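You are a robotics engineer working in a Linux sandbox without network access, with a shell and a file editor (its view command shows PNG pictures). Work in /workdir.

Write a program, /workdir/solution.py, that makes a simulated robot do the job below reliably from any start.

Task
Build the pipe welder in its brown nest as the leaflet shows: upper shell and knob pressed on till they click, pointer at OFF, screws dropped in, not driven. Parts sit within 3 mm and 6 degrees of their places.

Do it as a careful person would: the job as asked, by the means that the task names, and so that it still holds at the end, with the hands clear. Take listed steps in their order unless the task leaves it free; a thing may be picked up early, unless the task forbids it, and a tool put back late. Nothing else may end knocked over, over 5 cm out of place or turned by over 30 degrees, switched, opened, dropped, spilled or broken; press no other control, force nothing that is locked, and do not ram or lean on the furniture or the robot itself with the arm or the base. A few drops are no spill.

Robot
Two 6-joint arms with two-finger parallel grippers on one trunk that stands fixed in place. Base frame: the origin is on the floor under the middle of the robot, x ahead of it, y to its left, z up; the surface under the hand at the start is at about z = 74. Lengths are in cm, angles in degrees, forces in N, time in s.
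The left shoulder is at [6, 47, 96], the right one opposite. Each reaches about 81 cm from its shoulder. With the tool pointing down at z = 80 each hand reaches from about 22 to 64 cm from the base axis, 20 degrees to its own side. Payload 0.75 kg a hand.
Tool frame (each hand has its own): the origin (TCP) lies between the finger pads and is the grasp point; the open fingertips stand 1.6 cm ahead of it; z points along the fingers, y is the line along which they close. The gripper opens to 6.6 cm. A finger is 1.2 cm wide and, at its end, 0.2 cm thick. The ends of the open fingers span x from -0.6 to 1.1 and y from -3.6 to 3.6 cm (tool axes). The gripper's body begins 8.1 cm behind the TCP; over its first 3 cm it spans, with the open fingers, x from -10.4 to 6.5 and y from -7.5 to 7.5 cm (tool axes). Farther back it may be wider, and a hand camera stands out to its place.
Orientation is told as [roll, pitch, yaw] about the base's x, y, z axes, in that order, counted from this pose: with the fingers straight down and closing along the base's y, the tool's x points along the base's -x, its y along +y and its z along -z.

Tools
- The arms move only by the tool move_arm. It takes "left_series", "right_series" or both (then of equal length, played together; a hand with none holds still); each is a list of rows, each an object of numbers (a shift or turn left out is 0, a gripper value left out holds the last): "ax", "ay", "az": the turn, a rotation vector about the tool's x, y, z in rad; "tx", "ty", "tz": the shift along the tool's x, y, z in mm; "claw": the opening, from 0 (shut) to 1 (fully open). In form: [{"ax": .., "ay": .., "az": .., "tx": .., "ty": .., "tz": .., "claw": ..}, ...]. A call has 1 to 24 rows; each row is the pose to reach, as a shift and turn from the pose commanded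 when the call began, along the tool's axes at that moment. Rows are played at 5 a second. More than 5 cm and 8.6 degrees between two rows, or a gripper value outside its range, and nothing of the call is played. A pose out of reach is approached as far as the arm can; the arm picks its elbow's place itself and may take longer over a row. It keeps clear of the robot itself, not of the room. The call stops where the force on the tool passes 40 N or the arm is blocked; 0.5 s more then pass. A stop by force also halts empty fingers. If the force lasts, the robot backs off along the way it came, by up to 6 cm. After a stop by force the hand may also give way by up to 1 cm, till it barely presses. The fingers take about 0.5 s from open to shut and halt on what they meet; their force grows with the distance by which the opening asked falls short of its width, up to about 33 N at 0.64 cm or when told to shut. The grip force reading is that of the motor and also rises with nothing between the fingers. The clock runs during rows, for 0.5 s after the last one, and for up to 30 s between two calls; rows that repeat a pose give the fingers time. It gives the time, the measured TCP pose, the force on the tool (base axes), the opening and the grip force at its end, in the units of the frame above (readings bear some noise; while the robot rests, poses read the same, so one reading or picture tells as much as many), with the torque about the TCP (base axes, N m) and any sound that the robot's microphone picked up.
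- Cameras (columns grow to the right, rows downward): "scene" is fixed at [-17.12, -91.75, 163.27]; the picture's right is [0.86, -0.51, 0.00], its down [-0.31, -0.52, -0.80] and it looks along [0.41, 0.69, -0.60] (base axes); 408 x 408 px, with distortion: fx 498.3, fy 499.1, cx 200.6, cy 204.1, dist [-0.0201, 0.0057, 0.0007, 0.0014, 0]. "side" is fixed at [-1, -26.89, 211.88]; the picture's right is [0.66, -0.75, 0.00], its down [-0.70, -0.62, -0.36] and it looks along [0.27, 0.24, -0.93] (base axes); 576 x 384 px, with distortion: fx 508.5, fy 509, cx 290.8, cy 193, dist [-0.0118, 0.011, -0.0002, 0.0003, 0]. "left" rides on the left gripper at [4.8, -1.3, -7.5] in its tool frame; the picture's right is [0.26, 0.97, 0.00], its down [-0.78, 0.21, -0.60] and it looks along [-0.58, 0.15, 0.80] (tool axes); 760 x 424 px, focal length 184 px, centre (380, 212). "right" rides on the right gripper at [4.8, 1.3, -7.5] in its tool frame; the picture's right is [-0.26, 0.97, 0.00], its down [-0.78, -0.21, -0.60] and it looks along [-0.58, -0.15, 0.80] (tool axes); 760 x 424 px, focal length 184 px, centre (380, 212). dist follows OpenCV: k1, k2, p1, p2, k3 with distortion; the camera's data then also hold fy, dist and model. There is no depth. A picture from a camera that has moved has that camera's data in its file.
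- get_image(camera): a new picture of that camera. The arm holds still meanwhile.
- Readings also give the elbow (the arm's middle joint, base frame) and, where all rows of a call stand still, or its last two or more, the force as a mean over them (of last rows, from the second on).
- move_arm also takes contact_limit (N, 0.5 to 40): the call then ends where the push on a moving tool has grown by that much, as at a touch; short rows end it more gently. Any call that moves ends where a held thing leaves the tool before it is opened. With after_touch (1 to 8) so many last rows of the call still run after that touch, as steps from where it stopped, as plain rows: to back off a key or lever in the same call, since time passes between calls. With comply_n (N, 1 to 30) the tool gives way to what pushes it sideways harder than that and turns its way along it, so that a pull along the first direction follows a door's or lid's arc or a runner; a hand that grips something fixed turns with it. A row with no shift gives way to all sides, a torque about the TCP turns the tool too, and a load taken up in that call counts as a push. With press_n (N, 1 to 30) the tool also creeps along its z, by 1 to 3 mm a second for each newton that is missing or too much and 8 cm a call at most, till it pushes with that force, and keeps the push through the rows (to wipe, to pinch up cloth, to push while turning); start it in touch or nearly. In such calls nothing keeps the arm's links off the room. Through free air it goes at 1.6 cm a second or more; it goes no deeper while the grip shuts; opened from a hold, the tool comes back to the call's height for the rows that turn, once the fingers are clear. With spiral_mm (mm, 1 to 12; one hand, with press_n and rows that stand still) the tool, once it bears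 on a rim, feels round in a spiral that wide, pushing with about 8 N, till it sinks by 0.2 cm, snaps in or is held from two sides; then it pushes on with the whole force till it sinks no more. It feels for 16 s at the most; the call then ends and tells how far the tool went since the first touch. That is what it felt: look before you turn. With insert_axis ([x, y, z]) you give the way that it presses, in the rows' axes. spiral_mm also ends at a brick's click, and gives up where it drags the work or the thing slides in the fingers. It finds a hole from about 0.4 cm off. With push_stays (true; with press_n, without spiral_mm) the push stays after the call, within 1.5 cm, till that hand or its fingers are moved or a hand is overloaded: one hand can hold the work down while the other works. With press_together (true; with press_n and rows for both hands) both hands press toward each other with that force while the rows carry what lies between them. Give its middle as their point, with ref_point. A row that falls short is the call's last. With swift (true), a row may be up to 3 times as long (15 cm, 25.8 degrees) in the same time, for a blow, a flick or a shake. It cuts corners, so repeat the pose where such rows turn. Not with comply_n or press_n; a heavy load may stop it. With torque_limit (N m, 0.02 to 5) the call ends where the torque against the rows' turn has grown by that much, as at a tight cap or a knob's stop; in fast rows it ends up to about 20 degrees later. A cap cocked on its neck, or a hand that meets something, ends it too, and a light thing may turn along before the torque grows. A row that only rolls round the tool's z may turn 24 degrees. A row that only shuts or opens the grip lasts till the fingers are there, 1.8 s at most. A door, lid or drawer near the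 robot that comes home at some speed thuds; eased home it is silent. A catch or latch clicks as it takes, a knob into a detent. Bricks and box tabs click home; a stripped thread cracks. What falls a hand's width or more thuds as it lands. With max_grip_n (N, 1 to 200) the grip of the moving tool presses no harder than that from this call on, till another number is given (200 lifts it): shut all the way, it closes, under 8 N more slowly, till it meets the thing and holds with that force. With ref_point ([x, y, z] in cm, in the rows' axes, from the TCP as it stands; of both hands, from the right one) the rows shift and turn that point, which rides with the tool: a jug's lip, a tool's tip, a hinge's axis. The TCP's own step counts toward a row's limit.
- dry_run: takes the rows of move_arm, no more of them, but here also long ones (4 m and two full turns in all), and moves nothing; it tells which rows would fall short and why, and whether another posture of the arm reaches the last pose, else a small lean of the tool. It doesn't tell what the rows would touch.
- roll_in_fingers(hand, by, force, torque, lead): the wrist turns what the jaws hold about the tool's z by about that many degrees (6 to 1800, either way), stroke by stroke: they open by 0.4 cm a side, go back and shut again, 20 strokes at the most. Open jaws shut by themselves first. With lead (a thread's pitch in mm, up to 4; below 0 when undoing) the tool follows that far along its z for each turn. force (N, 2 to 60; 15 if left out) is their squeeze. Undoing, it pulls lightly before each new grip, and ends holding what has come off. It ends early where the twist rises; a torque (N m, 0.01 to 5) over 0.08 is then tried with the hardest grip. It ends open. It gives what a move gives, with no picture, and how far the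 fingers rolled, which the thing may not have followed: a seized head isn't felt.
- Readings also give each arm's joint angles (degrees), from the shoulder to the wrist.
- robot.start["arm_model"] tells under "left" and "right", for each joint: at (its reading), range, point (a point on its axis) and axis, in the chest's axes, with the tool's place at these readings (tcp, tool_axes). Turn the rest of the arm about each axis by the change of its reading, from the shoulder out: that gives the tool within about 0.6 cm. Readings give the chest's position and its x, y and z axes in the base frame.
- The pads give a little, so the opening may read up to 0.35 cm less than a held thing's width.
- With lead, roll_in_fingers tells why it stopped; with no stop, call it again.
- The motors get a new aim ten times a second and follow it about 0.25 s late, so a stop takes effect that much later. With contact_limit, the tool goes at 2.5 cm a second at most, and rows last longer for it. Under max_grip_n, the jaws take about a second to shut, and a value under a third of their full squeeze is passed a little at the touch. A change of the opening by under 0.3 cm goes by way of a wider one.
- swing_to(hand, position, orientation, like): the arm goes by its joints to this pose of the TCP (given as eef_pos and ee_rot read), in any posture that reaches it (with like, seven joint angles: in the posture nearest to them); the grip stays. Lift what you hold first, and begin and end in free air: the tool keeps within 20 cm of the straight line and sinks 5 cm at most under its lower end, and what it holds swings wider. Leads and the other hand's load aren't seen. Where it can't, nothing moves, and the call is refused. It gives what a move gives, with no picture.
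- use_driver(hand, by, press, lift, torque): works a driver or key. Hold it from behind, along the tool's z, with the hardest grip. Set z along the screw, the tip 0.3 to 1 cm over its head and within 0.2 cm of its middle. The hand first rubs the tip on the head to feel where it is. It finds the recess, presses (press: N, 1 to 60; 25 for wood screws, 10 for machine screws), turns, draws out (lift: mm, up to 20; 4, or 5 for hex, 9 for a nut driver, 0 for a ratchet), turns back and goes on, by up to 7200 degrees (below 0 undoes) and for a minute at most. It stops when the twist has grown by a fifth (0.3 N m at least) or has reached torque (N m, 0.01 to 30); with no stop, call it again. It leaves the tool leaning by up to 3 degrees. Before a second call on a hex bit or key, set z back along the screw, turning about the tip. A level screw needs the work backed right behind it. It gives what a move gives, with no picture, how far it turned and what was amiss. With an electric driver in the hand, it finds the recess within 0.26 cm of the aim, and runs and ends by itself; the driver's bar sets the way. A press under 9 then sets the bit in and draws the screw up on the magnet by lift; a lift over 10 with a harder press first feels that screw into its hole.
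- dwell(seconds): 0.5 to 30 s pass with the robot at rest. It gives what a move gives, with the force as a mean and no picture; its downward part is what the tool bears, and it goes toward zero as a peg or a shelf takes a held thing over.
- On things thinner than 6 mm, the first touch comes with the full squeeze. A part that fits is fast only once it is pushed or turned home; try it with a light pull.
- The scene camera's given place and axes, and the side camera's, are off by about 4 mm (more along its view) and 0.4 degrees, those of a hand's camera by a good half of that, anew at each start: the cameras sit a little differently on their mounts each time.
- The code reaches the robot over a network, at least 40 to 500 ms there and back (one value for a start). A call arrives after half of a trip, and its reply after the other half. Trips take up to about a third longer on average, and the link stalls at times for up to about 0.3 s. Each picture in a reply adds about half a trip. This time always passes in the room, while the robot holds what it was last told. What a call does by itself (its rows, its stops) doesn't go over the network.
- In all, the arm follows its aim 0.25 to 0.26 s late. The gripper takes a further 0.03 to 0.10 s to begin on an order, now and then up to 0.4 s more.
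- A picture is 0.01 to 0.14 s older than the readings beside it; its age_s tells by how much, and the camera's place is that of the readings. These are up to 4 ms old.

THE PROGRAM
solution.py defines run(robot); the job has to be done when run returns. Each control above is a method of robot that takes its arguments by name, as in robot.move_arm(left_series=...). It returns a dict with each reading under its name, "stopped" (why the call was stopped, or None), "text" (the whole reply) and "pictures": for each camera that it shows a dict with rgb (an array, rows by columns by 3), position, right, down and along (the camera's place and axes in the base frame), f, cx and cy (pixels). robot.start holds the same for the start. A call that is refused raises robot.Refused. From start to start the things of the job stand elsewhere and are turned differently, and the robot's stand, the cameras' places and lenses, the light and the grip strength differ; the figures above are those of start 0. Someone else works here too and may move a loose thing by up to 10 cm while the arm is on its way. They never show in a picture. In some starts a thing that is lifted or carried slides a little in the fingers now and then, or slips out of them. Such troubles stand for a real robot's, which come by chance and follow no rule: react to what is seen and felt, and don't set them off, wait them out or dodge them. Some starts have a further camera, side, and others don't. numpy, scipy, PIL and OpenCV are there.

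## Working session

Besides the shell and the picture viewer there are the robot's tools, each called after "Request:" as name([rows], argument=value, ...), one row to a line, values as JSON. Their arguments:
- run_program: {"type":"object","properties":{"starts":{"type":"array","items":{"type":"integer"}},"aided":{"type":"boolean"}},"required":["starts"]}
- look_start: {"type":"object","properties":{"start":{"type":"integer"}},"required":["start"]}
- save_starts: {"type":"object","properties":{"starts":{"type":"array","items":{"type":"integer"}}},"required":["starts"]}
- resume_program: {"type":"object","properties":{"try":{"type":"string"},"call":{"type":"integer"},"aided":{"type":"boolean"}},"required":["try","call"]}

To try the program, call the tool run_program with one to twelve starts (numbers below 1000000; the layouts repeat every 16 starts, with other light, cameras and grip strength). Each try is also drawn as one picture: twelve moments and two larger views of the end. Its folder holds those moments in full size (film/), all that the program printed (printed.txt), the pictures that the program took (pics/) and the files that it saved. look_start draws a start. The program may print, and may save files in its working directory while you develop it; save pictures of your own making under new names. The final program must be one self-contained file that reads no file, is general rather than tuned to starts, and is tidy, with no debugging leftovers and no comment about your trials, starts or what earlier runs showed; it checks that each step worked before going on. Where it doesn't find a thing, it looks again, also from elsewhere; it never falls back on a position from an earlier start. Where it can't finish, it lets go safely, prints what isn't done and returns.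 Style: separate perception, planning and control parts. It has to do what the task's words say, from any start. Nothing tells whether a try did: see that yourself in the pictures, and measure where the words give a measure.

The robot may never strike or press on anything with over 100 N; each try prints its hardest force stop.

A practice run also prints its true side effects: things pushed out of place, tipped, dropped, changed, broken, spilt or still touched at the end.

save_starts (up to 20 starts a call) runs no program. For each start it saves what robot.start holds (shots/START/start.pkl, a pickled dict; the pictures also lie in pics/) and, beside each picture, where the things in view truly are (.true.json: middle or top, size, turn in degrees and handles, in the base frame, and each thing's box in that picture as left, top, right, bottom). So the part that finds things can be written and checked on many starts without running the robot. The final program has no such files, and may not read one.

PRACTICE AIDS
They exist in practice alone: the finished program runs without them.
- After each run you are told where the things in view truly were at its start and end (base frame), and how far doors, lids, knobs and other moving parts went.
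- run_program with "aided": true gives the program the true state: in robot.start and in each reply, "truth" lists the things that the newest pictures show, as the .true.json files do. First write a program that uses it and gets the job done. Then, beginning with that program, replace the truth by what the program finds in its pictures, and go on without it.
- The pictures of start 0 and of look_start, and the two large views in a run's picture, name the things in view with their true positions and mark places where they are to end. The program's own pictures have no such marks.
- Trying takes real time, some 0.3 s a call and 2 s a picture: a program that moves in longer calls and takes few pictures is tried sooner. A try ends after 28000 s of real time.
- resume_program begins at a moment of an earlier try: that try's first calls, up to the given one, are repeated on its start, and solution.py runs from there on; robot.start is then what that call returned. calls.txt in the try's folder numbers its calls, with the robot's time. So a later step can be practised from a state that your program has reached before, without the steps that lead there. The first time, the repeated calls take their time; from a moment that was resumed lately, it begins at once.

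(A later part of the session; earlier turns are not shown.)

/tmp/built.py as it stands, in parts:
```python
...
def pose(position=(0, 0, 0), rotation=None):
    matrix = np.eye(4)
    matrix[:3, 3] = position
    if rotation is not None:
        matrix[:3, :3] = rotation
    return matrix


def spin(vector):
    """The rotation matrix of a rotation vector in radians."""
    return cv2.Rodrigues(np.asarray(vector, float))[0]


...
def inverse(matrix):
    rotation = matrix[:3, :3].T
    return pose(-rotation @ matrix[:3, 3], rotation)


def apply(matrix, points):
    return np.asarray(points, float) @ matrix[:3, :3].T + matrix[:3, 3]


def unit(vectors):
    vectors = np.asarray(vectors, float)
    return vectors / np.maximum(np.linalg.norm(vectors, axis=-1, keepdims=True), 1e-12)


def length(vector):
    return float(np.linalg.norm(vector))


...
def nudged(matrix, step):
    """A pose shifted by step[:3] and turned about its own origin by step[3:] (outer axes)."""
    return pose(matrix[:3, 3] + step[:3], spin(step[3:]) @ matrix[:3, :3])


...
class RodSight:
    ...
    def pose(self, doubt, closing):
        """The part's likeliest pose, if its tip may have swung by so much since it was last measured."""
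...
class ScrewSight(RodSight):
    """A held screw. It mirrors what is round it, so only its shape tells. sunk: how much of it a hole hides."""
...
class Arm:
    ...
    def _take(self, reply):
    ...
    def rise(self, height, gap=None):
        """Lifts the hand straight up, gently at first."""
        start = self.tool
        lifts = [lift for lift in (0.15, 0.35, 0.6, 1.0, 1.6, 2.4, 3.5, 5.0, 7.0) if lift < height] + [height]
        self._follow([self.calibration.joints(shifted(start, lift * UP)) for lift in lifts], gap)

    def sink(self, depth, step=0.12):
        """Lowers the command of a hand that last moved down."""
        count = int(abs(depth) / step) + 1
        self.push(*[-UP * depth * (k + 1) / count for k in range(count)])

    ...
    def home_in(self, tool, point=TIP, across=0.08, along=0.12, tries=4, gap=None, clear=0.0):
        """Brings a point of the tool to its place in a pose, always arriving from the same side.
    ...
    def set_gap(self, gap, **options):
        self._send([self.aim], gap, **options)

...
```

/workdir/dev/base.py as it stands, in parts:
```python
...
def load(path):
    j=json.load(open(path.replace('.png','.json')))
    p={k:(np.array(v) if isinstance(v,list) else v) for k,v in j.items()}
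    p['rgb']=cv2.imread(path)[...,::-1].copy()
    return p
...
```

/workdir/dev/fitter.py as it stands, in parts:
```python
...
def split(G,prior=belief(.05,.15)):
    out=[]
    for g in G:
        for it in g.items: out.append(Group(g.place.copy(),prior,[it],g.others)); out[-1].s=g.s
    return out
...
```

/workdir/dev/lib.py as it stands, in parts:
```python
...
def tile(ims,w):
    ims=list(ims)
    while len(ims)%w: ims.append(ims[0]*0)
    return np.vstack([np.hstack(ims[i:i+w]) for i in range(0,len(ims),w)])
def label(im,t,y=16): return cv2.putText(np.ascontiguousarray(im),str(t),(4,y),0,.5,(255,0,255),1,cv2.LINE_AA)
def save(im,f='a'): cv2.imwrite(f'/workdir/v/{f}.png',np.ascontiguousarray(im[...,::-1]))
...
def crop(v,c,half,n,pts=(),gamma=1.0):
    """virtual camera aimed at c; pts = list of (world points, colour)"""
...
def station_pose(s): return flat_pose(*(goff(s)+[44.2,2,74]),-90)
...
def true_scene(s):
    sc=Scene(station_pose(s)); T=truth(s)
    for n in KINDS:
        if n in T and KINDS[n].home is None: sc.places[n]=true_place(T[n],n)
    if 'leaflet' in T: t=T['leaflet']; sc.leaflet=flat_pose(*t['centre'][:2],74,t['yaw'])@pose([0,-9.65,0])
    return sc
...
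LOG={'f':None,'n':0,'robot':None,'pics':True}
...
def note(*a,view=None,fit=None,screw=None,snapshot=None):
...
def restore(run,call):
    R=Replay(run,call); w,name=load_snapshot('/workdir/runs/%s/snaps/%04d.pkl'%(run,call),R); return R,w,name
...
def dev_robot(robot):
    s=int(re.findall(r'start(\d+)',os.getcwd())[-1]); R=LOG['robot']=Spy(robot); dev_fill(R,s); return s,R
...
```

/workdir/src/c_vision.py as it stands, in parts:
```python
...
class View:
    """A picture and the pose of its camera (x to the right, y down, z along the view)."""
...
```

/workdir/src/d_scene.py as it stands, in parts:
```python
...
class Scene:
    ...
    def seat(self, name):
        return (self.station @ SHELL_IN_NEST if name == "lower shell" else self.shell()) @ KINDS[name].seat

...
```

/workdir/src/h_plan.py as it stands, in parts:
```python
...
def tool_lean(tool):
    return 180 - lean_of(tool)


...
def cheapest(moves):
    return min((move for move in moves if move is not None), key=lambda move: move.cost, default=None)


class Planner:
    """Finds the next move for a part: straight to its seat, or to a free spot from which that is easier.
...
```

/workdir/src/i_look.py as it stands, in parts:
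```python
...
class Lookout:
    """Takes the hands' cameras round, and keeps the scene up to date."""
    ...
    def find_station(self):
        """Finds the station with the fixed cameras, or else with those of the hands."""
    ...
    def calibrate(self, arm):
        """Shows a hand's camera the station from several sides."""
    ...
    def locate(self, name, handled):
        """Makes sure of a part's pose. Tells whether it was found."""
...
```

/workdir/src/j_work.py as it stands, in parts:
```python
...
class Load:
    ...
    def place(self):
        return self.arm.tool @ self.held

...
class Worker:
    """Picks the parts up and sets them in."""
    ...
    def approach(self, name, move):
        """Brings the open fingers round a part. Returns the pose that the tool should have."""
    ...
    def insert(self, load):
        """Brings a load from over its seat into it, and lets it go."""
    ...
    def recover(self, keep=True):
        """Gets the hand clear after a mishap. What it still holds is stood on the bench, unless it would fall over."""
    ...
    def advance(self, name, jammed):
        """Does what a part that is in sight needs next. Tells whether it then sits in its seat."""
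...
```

View /workdir/v/a.png

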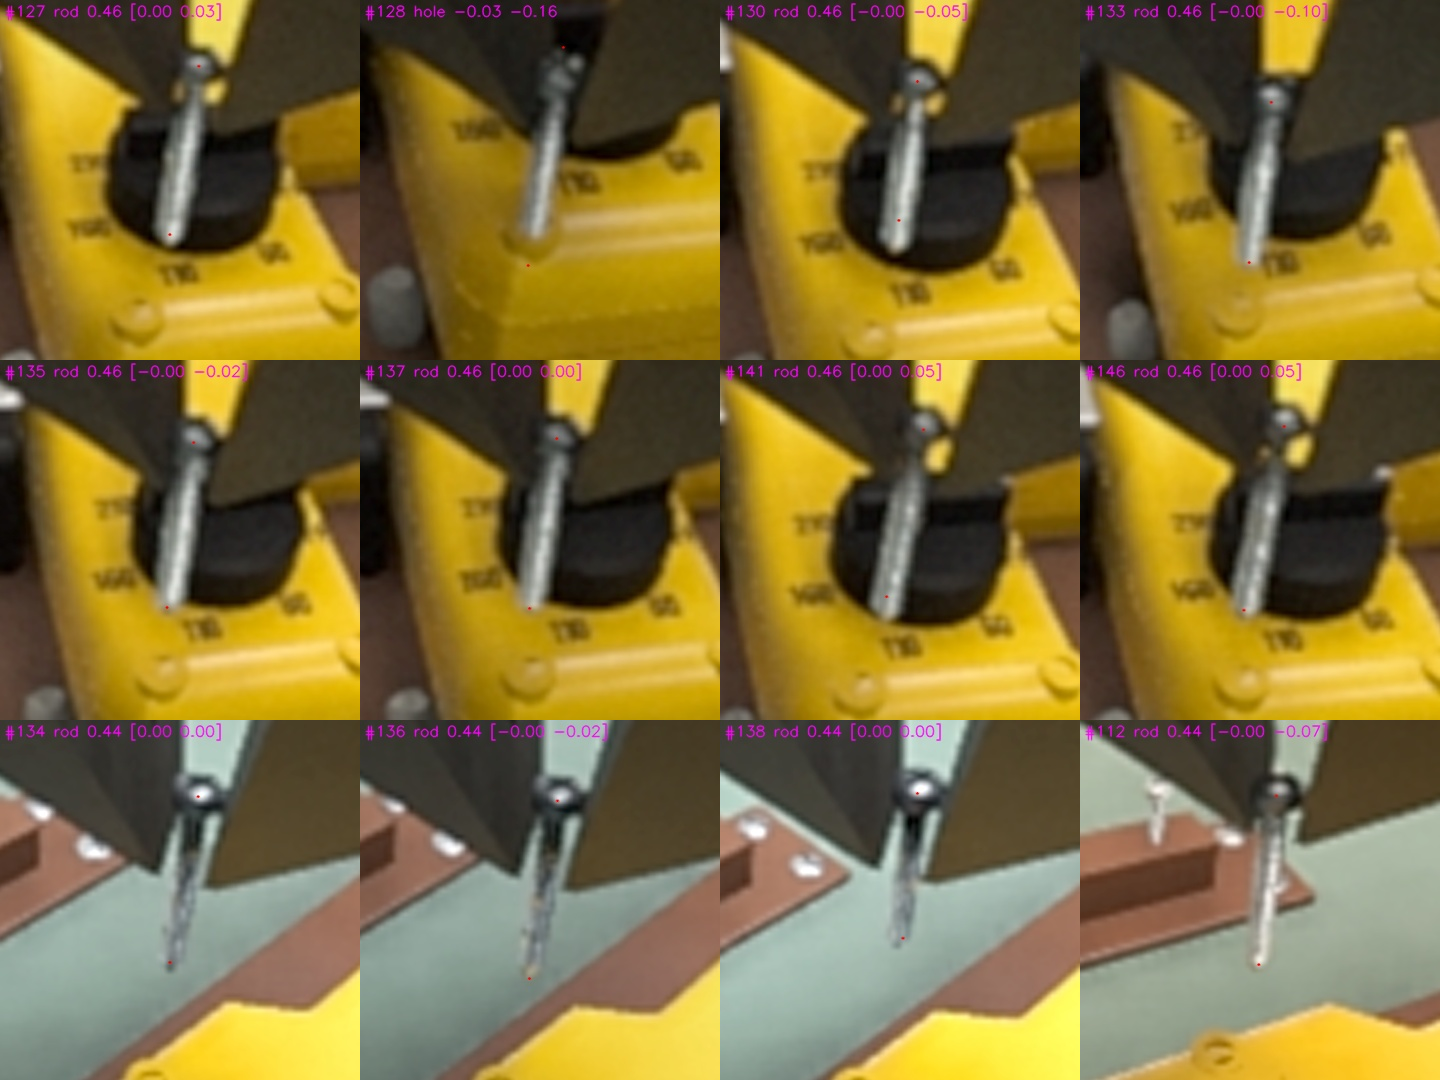

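```bash
cd /workdir/dev && cat > st2.py <<'EOF'
from lib import *
import lib
# st2.py run... : replay all screw steps; collects sights with the true screw
LOG['f']=open('/dev/null','w'); LOG['pics']=False
DATA=[]; ctx={}
def truth_now():
    wk,R,s=ctx['wk'],ctx['R'],ctx['s']; L=wk.load; arm=L.arm
    M=wk.scene.station@inverse(station_pose(s)); T=arm.tool; tip=apply(T,TIP)
    x=min((x for x in R.all if x['name']=='shell screw'),key=lambda x:length(apply(M,x['centre'])-tip)); c=apply(M,x['centre']); t=np.radians(x['tilt'])
    us=np.array([[np.sin(t)*np.cos(b),np.sin(t)*np.sin(b),np.cos(t)] for b in np.radians(np.arange(0,360,5))])
    hs=apply(inverse(T),c+1.2*us)-TIP; i=np.argmin(((hs-ctx['H'])**2*[1,4,.3]).sum(1)); ctx['H']=hs[i]*[1,0,1]*.5+ctx['H']*.5
    hole=apply(wk.scene.seat(L.name),[0,0,1.95]); A=np.array([np.cross(UP,unit(T[:3,1]*[1,1,0])),unit(T[:3,1]*[1,1,0]),UP])
    return dict(head=hs[i],tilt=x['tilt'],tip=A@(c-1.36*us[i]-hole),bel=A@(L.place()[:3,3]-hole),lean=tool_lean(T),gap=arm.gap,F=arm.force[2],centre=c,u=us[i],call=LOG['calls'])
def line(tag,d,*more): print('%s %s c%d %-5s l%2d gap %.2f F%2.0f head %4.1f %4.1f t%2d tip %s bel %s'%(ctx['s'],ctx['name'][-1],d['call'],tag,d['lean'],d['gap'],d['F'],10*d['head'][0],10*d['head'][2],d['tilt'],(10*d['tip']).round(1),(10*d['bel']).round(1)),*more,flush=True)
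o_send=Arm._send
def send(arm,*a,**k):
    try: o_send(arm,*a,**k)
    finally:
        if ctx['wk'].load is not None: truth_now()
Arm._send=send
o_try=Worker.try_entry
def try_entry(w,L):
    r=o_try(w,L); line('IN' if r else 'no',truth_now()); return r
Worker.try_entry=try_entry
o_hole=Worker.is_in_hole
def hole(w,L):
    r=o_hole(w,L); d=truth_now(); S=ctx['S']; line(' hole',d,r,S.end.round(2),S.head.round(2)); DATA.append(('hole',ctx['s'],ctx['name'],d,slim(S.views),S.place,L.held,apply(w.scene.seat(L.name),[0,0,1.95]))); return r
Worker.is_in_hole=hole
def slim(vs):
    o=[]
    for v in vs:
        n=View.__new__(View); n.__dict__={k:x for k,x in v.__dict__.items() if k not in ('bare',)}; o.append(n.__dict__)
    return o
o_init=ScrewSight.__init__
def init(S,views,place,sunk=0.0):
    o_init(S,views,place,sunk); ctx['S']=S
    if len(views)==2: DATA.append(('rod',ctx['s'],ctx['name'],truth_now(),slim(views),place,ctx['wk'].load.held,ctx['wk'].load.tries))
ScrewSight.__init__=init
o_pick=Worker.pick
def pick(w,*a): ctx['H']=np.array([0,0,-.5]); o_pick(w,*a)
Worker.pick=pick
for run in sorted(sum([glob.glob('/workdir/runs/%s_start*'%r) for r in sys.argv[1:]],[])):
    run=os.path.basename(run); s=int(run.split('start')[1]); DATA=[]
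    for l in open('/workdir/runs/%s/log.txt'%run):
        w=l.split()
        if len(w)>3 and w[2]=='ATTEMPT' and w[3]=='screw':
            R,wk,name=restore(run,int(w[1][1:])); ctx.update(R=R,wk=wk,s=s,name=name); ctx.setdefault('H',np.array([0,0,-.5]))
            try:
                if wk.upset: wk.recover()
                if wk.load is None and w[5]!='0' and not wk.lookout.locate(name,True): continue
                wk.advance(name,False)
            except (Mishap,SystemExit,StopIteration) as e: print(s,name,str(e)[:60])
    pickle.dump(DATA,open('/tmp/screw_%s.pkl'%run,'wb'))
EOF
SRC=/workdir/bak/src_026 timeout 570 python st2.py 026 > /tmp/st2.txt; wc -l /tmp/st2.txt; grep "^36 [34]\|^33 [14]\|^32 4" /tmp/st2.txt | cut -c1-150
```

```text
307 /tmp/st2.txt
32 4 c984 no    l34 gap 0.46 F 5 head  2.0 -5.5 t 5 tip [ 1.4  0.6 -1. ] bel [-1.5  0.3 -0.6]
32 4 c994 no    l37 gap 0.46 F 6 head  1.7 -5.4 t 5 tip [ 1.4  0.4 -1.1] bel [-1.2  0.5 -0.6]
32 4 c1004 no    l38 gap 0.46 F 5 head  1.5 -5.1 t 5 tip [ 1.2 -0.6 -1.1] bel [-1.3 -0.6 -0.3]
32 4 c1012 no    l38 gap 0.46 F 5 head  1.8 -5.7 t 5 tip [ 1.3  1.1 -1. ] bel [-1.6  0.1 -0.5]
32 4 c1023 no    l40 gap 0.46 F 5 head  1.4 -5.6 t 7 tip [ 1.4  2.7 -1. ] bel [-1.4  0.5 -0.8]
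32 4 c1034 no    l42 gap 0.46 F 5 head  1.4 -6.0 t 7 tip [-0.1 -0.6 -1. ] bel [-3.8 -0.3 -1.1]
32 4 c1044 no    l43 gap 0.46 F 6 head  1.1 -5.4 t10 tip [ 3.5  0.2 -0.8] bel [-0.8 -0.9 -0.8]
32 4 c1055 no    l47 gap 0.46 F 5 head  1.6 -6.0 t 9 tip [ 1.5 -0.4 -0.8] bel [-2.9 -0.2 -1.3]
32 4 c1063 no    l46 gap 0.46 F 5 head  1.5 -5.9 t11 tip [ 2.9 -0.4 -0.8] bel [-2.2 -0.1 -1.6]
32 4 c1074 IN    l47 gap 0.46 F 5 head  1.0 -5.7 t12 tip [ 3.1  1.2 -0.7] bel [-1.8  0.  -2. ]
32 4 c1085 IN    l46 gap 0.46 F 4 head  1.2 -5.9 t15 tip [ 3.6  1.6 -0.5] bel [-2.7 -0.2 -2.3]
32 4 c1098 IN    l46 gap 0.46 F 4 head  1.4 -6.2 t17 tip [ 4.3  0.1 -0.4] bel [-3.4 -0.7 -2.7]
32 4 c1107 IN    l45 gap 0.46 F 3 head  0.8 -6.6 t21 tip [ 9.4  1.2 -0.1] bel [ 0.5  0.5 -3.8]
32 4 c1109  hole l45 gap 0.46 F 2 head  0.8 -6.0 t21 tip [ 9.4  1.2 -3.1] bel [ 1.   0.6 -6.3] False [ 0.   -0.61] [-0.   -0.02]
32 4 c1119 IN    l48 gap 0.46 F 2 head  0.4 -5.9 t18 tip [5.5 1.4 0.6] bel [-1.3  0.2 -2.7]
32 4 c1121  hole l48 gap 0.46 F 3 head  1.1 -5.7 t18 tip [ 5.5  1.4 -2.4] bel [-1.6  0.1 -5. ] True [-0.03 -0.39] [0.   0.03]
33 1 c655 no    l26 gap 0.44 F 5 head -1.7 -4.8 t 2 tip [-0.8 -0.5 -1. ] bel [-1.4 -0.2  0.7]
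33 1 c665 no    l25 gap 0.44 F 5 head -1.9 -4.6 t 4 tip [-1.3  0.9 -0.9] bel [-2.4  1.6  0.5]
33 1 c673 no    l23 gap 0.44 F 5 head -1.3 -5.4 t 5 tip [ 0.3 -1.9 -0.9] bel [-0.1  0.1  0.1]
33 1 c682 no    l27 gap 0.44 F 6 head -2.0 -4.6 t 6 tip [-4.1 -0.7 -0.8] bel [-0.7  0.4  0.3]
33 4 c879 IN    l 8 gap 0.20 F 2 head -53.9 47.2 t86 tip [-62.5  31.6 -37.5] bel [ 0.6  0.2 -3.6]
33 4 c881  hole l 8 gap 0.20 F 3 head -54.1 45.1 t86 tip [-62.5  31.6 -37.5] bel [ 0.5  0.  -5.7] False [-0.04 -0.81] [0.  0.2]
33 4 c891 IN    l11 gap 0.20 F 2 head -51.9 49.8 t86 tip [-61.4  31.8 -37.5] bel [ 0.5  0.4 -3.6]
33 4 c893  hole l11 gap 0.20 F 3 head -51.6 47.9 t86 tip [-61.3  31.9 -37.5] bel [-0.1  0.6 -5.5] False [ 0.28 -0.35] [0.   0.13]
36 3 c621 no    l33 gap 0.44 F 6 head  0.5 -5.7 t 2 tip [-0.6  1.8 -1.1] bel [-0.5  1.4 -1.1]
36 3 c631 IN    l24 gap 0.44 F 2 head  0.3 -5.9 t12 tip [ 6.   0.  -2.8] bel [ 0.4 -1.  -3.5]
36 3 c633  hole l23 gap 0.44 F 4 head  0.3 -5.8 t12 tip [ 5.7  0.7 -4.8] bel [ 0.7 -1.8 -5.4] False [ 0.04 -0.65] [-0.  -0.3]
36 3 c640 IN    l19 gap 0.44 F 1 head -0.2 -5.6 t16 tip [ 7.5 -2.4 -2.6] bel [ 1.2 -4.3 -4. ]
36 3 c642  hole l19 gap 0.44 F 2 head -0.3 -6.1 t16 tip [ 7.5 -2.4 -3.6] bel [ 1.1 -4.2 -5.4] False [ 0.   -0.74] [-0.   -0.27]
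36 3 c650 no    l28 gap 0.44 F 5 head  0.2 -5.6 t 7 tip [ 1.7  0.8 -1. ] bel [-0.9 -0.4 -1.7]
36 3 c659 IN    l20 gap 0.44 F 2 head -0.3 -6.3 t15 tip [ 7.5 -0.2 -3.7] bel [ 1.4 -1.8 -5.5]
36 3 c660  hole l20 gap 0.44 F 2 head  0.0 -5.4 t15 tip [ 7.5 -0.2 -4.7] bel [ 1.4 -1.8 -5.5] False [ 0.   -0.75] [-0.   -0.27]
36 3 c669 no    l28 gap 0.44 F 5 head  0.6 -5.9 t 7 tip [ 1.4  2.3 -1. ] bel [-0.4 -0.3 -1.5]
36 3 c680 no    l27 gap 0.44 F 6 head  0.3 -5.8 t10 tip [ 5.1  1.8 -0.9] bel [ 0.7  0.6 -1.8]
36 3 c691 IN    l17 gap 0.44 F 2 head  0.6 -5.8 t20 tip [ 6.2  3.3 -2.3] bel [-2.1 -0.2 -4.1]
36 3 c693  hole l17 gap 0.44 F 2 head  0.4 -5.7 t20 tip [ 6.9  0.7 -5.3] bel [-1.9 -0.7 -7.1] False [ 0.   -0.92] [-0.   -0.25]
36 3 c702 no    l26 gap 0.44 F 5 head  0.2 -5.9 t11 tip [ 4.2  0.1 -0.9] bel [ 0.5 -1.5 -2.9]
36 3 c711 IN    l16 gap 0.44 F 2 head -0.1 -6.3 t21 tip [ 8.9 -0.1 -1.2] bel [ 0.5 -1.8 -4.3]
36 3 c713  hole l16 gap 0.44 F 2 head -0.0 -6.2 t21 tip [ 8.9 -0.1 -3.2] bel [ 0.5 -1.8 -6.1] False [-0.05 -0.84] [-0.  -0.3]
36 3 c721 IN    l25 gap 0.44 F 3 head  0.6 -6.0 t13 tip [ 5.6  2.1 -0.8] bel [ 1.1 -0.1 -3.2]
36 3 c724  hole l25 gap 0.44 F 2 head  0.6 -5.7 t13 tip [ 5.7  1.9 -3.8] bel [ 1.1  0.1 -5.9] False [ 0.   -0.49] [-0.  -0.1]
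36 3 c735 IN    l14 gap 0.44 F 3 head  0.3 -6.5 t24 tip [10.4  2.1  0.1] bel [ 0.7 -0.4 -3.7]
36 3 c737  hole l14 gap 0.44 F 2 head  0.1 -6.0 t24 tip [10.4  2.1 -2.9] bel [ 1.  -0.4 -6.2] False [ 0.  -0.9] [-0.   -0.27]
36 3 c747 IN    l25 gap 0.44 F 2 head  0.1 -5.9 t13 tip [ 5.   1.5 -0.7] bel [ 1.2 -1.  -3.3]
36 3 c749  hole l25 gap 0.44 F 2 head -0.2 -5.8 t13 tip [ 5.   1.5 -2.7] bel [ 1.6 -1.  -5.3] False [ 0.03 -0.42] [-0.  -0.1]
36 3 c760 IN    l23 gap 0.44 F 4 head  0.9 -6.4 t15 tip [ 4.2  1.1 -0.6] bel [-2.1 -1.5 -3. ]
36 3 c772 IN    l16 gap 0.44 F 2 head  0.4 -6.4 t24 tip [11.5  2.8 -0.9] bel [ 1.5 -0.4 -4.1]
36 3 c774  hole l16 gap 0.44 F 2 head  0.1 -5.7 t24 tip [11.7  2.3 -3.9] bel [ 2.  -0.4 -6.6] False [ 0.   -0.98] [0.   0.05]
36 3 c785 no    l30 gap 0.44 F 6 head  0.4 -6.2 t12 tip [ 3.1  2.2 -0.8] bel [-1.8 -0.  -2.2]
36 3 c794 no    l34 gap 0.44 F 5 head -0.1 -5.5 t 9 tip [ 3.7  0.8 -1. ] bel [-0.   0.5 -1.7]
36 3 c805 no    l35 gap 0.44 F 5 head -0.2 -5.8 t 9 tip [ 2.6  1.3 -0.9] bel [-1.   0.2 -1.7]
36 3 c815 no    l40 gap 0.44 F 5 head  0.5 -6.1 t 6 tip [ 3.2 -1.  -1. ] bel [-0.1 -1.3 -1.3]
36 3 c826 no    l39 gap 0.44 F 6 head  0.0 -5.8 t 8 tip [ 2.4  1.2 -1. ] bel [-1.2  0.2 -1.3]
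36 3 c835 IN    l38 gap 0.44 F 2 head -0.1 -6.4 t10 tip [ 6.5  1.5 -2.9] bel [ 1.5  0.6 -3.7]
36 3 c837  hole l38 gap 0.44 F 2 head  0.1 -6.2 t10 tip [ 6.5  1.5 -4.9] bel [ 1.6  0.4 -5.4] False [ 0.03 -0.56] [-0.  -0.2]
36 3 c849 no    l42 gap 0.44 F 5 head -0.0 -6.5 t 6 tip [ 1.9  3.5 -1. ] bel [-1.2  2.5 -1.6]
36 3 c858 no    l44 gap 0.44 F 5 head  0.8 -6.9 t 4 tip [ 3.1 -0.8 -1.1] bel [ 0.9 -2.5 -1.2]
36 3 c869 no    l43 gap 0.44 F 6 head  0.2 -6.6 t 5 tip [ 0.3  4.2 -1. ] bel [-1.8  2.6 -1. ]
36 3 c880 no    l46 gap 0.44 F 6 head  0.7 -6.9 t 3 tip [ 2.6  2.5 -1.1] bel [ 0.6  1.4 -0.9]
36 3 c890 no    l46 gap 0.44 F 5 head  0.6 -6.7 t 3 tip [ 2.   1.5 -1.1] bel [ 0.5 -0.1 -0.8]
36 3 c901 no    l46 gap 0.44 F 6 head  0.4 -6.7 t 3 tip [ 2.7  1.  -1.1] bel [ 0.   0.5 -0.9]
36 3 c911 no    l47 gap 0.44 F 5 head  0.2 -6.6 t 3 tip [-0.3  1.6 -1.1] bel [-1.4 -0.  -0.9]
36 3 c922 no    l49 gap 0.44 F 5 head  0.2 -6.4 t 1 tip [ 2.6  1.7 -1.1] bel [ 1.6  1.3 -0.7]
36 3 c931 IN    l49 gap 0.44 F 3 head -0.3 -5.9 t 1 tip [-0.6  0.  -5.1] bel [-0.9 -0.8 -4.8]
36 3 c933  hole l49 gap 0.44 F 3 head -0.4 -6.9 t 1 tip [-0.1  0.9 -5.1] bel [-1.  -0.4 -5.6] True [ 0.03 -0.14] [-0.   -0.22]
36 4 c966 IN    l23 gap 0.48 F 3 head  0.3 -7.8 t 4 tip [-0.9  0.  -4.3] bel [-0.5  0.3 -3.5]
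36 4 c968  hole l23 gap 0.48 F 3 head  0.1 -7.8 t 4 tip [-0.8 -0.1 -6.3] bel [-0.4  0.4 -5.6] True [-0.06 -0.15] [-0.  -0.3]
```

```bash
cd /workdir/dev && cat > t_rod.py <<'EOF'
from lib import *
def mk(d): v=View.__new__(View); v.__dict__=d; return v
def samples(kind):
    for f in sorted(glob.glob('/tmp/screw_*.pkl')):
        for x in pickle.load(open(f,'rb')):
            if x[0]==kind and x[3]['tilt']<40: yield (x[1],x[2][-1],x[3],[mk(v) for v in x[4]])+tuple(x[5:])
def true_pose(d):
    u=d['u']; ax=np.cross(UP,u); R=spin(unit(ax)*np.arccos(u[2])) if length(ax)>1e-6 else np.eye(3)
    return pose(d['centre']-1.36*u+.05*UP,R)
if __name__=='__main__':
    rows=[]; ims=[]; rng=np.random.default_rng(0)
    for s,n,d,V,place,held,tries in samples('rod'):
        T=true_pose(d); P=nudged(T@pose([0,0,2.56]),np.r_[rng.normal(0,.05,3),np.radians(rng.normal(0,3,2)),0])@pose([0,0,-2.56])
        S=ScrewSight(V,P); eye=V[-1].eye
        def off(p,q): # offset of true point q from believed p, in the picture's plane
            r=unit(apply(P,S.HEAD/2)-eye); return S.axes@(eye+(q-eye)*((p-eye)@r)/((q-eye)@r)-p)
        eh=S.head-off(apply(P,S.HEAD),apply(T,S.HEAD)); ee=S.end-off(P[:3,3],T[:3,3])
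        rows.append([s,d['lean'],eh[1],S.head_noise,ee[0],ee[1],S.end_noise,tries])
        if abs(ee[1])>.17 or abs(eh[1])>.17 and S.head_noise<.1: ims.append(label(crop(V[-1],apply(P,[0,0,1.2]),1.9,240,[([apply(P,S.HEAD)+S.head@S.axes,P[:3,3]+S.end@S.axes],(255,0,0)),([apply(T,S.HEAD),T[:3,3]],(0,0,255))],.8),'%d %s c%d %.2f %.2f'%(s,n,d['call'],eh[1],ee[1])))
    A=np.array(rows); print(len(A),'bad',len(ims))
    for s in sorted(set(A[:,0])):
        B=A[A[:,0]==s]; print(int(s),len(B),'head %.2f±%.2f  across %.2f±%.2f  end %.2f±%.2f'%(B[:,2].mean(),B[:,2].std(),B[:,4].mean(),B[:,4].std(),B[:,5].mean(),B[:,5].std()))
    print('end pct',np.percentile(A[:,5],[2,10,50,90,98]),'head pct',np.percentile(A[:,2],[2,10,50,90,98]))
    if ims: save(tile(ims[:24],6))
EOF
python t_rod.py; grep " hole" /tmp/st2.txt | grep True | awk '{print $(NF-3),$(NF-2)}' | tr '\n' ' '
```

```text
184 bad 34
32 40 head -0.13±0.09  across -0.02±0.09  end 0.07±0.18
33 11 head -0.08±0.05  across -0.03±0.13  end -0.01±0.07
34 24 head 0.00±0.13  across -0.04±0.10  end 0.07±0.09
35 11 head -0.13±0.04  across -0.06±0.07  end -0.11±0.13
36 36 head -0.06±0.04  across -0.08±0.07  end 0.02±0.09
37 6 head -0.07±0.09  across 0.08±0.15  end 0.01±0.06
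38 13 head -0.09±0.09  across 0.02±0.12  end -0.04±0.07
39 6 head -0.05±0.06  across -0.05±0.04  end 0.03±0.04
40 9 head -0.09±0.13  across -0.04±0.11  end -0.12±0.30
41 11 head -0.09±0.11  across 0.04±0.06  end 0.06±0.37
42 8 head -0.09±0.04  across -0.00±0.06  end 0.01±0.02
43 9 head -0.10±0.05  across -0.03±0.10  end 0.03±0.36
end pct [-0.266 -0.098  0.008  0.117  0.259] head pct [-0.266 -0.192 -0.078  0.006  0.185]
0.03 -0.27] [-0.09 0.14] 0. -0.19] 0.03 -0.43] [-0.03 -0.39] [-0.08 -0.09] [-0.05 -0.13] 0. -0.09] 0. -0.15] -0.1 ] [-0.03 -0.17] 0.05 -0.12] [-0.03 -0.17] [-0.03 -0.07] -0.1 ] [-0.03 -0.08] 0.05 -0.06] 0. -0.14] [-0.09 -0.24] -0.1 ] 0. -0.14] 0.03 -0.14] [-0.06 -0.15] -0.1 ] 0. -0.13] 0.03 -0.22] 0. -0.14] 0. -0.14] 0. -0.16] [-0.03 -0.17] -0.2 ] 0.03 -0.11] 0.03 -0.08] 0. -0.27] 0. -0.15] [-0.05 -0.11] 0. -0.2] 0. -0.14] 0. -0.09] 0. -0.1] 0. -0.01] [-0.03 -0.05] 0.03 -0.16] 0.03 -0.08] 0. -0.11] [-0.03 -0.06] 0. -0.13] 0. -0.21] 0.06 -0.16] [-0.03 -0.13] [-0.06 -0.17] [-0.03 -0.22] [-0.03 -0.18] [0.02 0.07] 0.03 -0.19] 0.03 -0.08] [-0.06 -0.15] 
```

View /workdir/v/a.png

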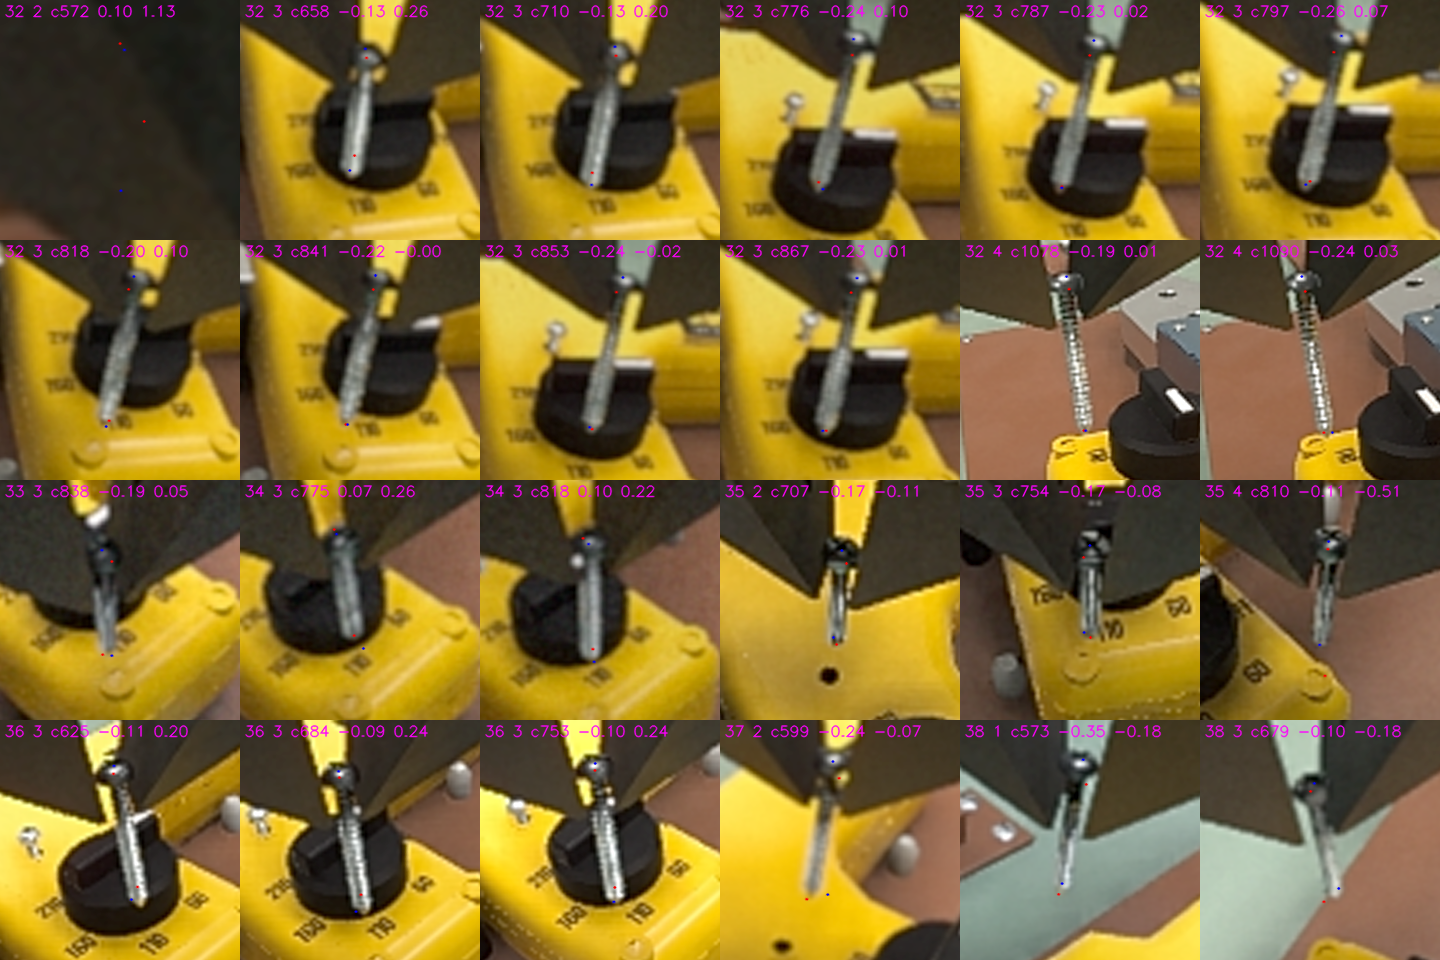

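```bash
cd /workdir && cat dev/sol_full.py; cat > dev/sol_close.py <<'EOF'
import sys; sys.path.insert(0,'/workdir/dev')
from lib import *
def run(robot):
    s,R=dev_robot(robot); lk=Lookout(R); lk.find_station(); sc=lk.scene
    T=true_scene(s); arm=lk.arms[1] if s%16!=3 else lk.arms[0]
    M=sc.station@inverse(station_pose(s))
    for n,p in T.places.items():
        if KINDS[n].home is None: sc.places[n]=M@p
    sc.leaflet=M@T.leaflet
    lk.calibrate(arm); w=Worker(lk); count=s
    def near():
        x=min((x for x in R.all if x['name']=='shell screw'),key=lambda x:length(apply(M,x['centre'])-apply(arm.tool,TIP))); return np.array(x['centre']),x['tilt']
    for k in (5,4,3,2,1):
        name='screw %d'%k
        try:
            P=Planner(sc,[arm],name); mv=cheapest(P.pick(arm,g,sc.places[name]) for g in P.grasps)
            if mv is None: continue
            tool=w.approach(name,mv)
            for rep in range(10):
                count+=1; v=count%5; c0,t0=near(); asked=.17; t=arm.reply['clock']; stop=''
                try:
                    if v==0: arm.set_gap(asked,max_grip_n=200)
                    if v==1:
                        arm.set_gap(1.0,max_grip_n=200)
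                        arm._take(R.move_arm(**{arm.side+'_series':[{'claw':g/6.6} for g in np.linspace(.9,asked,9)]}))
                    if v==2: arm.set_gap(asked,max_grip_n=7); arm.set_gap(asked,max_grip_n=200)
                    if v==3: arm.set_gap(.8,max_grip_n=200); arm.set_gap(asked)
                    if v==4: arm.set_gap(.85,max_grip_n=200); arm.set_gap(.42); note('mid',arm.gap,arm.grip); arm.set_gap(.1)
                except Mishap: stop='STOP'
                c1,t1=near(); d=(c1-c0)@arm.tool[:3,:3]; g,f,dt=arm.gap,arm.grip,arm.reply['clock']-t; up=-9
                if abs(d[0])<.18 and not stop:
                    try:
                        z=arm.tool[2,3]; arm.rise(.6); up=near()[0][2]-c1[2]-(arm.tool[2,3]-z); g2=arm.grip
                        for _ in range(4):
                            if arm.tool[2,3]-z>.15: arm.sink(min(.3,arm.tool[2,3]-z))
                    except Mishap: stop='STOP2'
                arm.set_gap(2.35); c2,t2=near(); home=apply(inverse(M),apply(sc.station@KINDS[name].home,KINDS[name].middle))
                note('CLOSE',name,'v%d'%v,'lean %.0f'%tool_lean(arm.tool),'gap',g,f,'dt %.1f'%dt,'moved',d,'t',t0,t1,'lift',up,'after',c2-home,t2,stop,'EVENT' if abs(d[0])>=.18 or stop else '')
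                if length(c2-home)>.25: break
                arm.home_in(tool,across=.1,gap=2.35,tries=2)
            arm.rise(4)
        except Mishap as m:
            note('MISHAP',str(m)); arm.set_gap(2.35); arm.rise(5)
EOF
cp dev/sol_close.py solution.py
```

```text
import sys; sys.path.insert(0,'/workdir/dev')
import lib, traceback
from lib import *
lib.ATTEMPTS=7
class Late(BaseException): pass
def run(robot):
    s,R=dev_robot(robot); k=Lookout(R); k.prepare(); w=Worker(k); bad=[]
    inner=lib.note
    def timed(*a,**kw):
        inner(*a,**kw)
        if a[0]=='ATTEMPT' and LOG['clock']>2100: raise Late()
    lib.note=timed
    for n in KINDS:
        try: ok=w.install(n)
        except Late: bad.append('late '+n); break
        except Exception:
            note('CRASH',traceback.format_exc()); ok=False; w.upset=True
        dev_truth(R,k.scene,n,s); note('STEP',n,ok,'cpu',time.process_time())
        if not ok:
            bad.append(n); w.withdraw()
            if n.endswith('shell') or len(bad)>2: break
    w.withdraw(); print('bad',bad)
```

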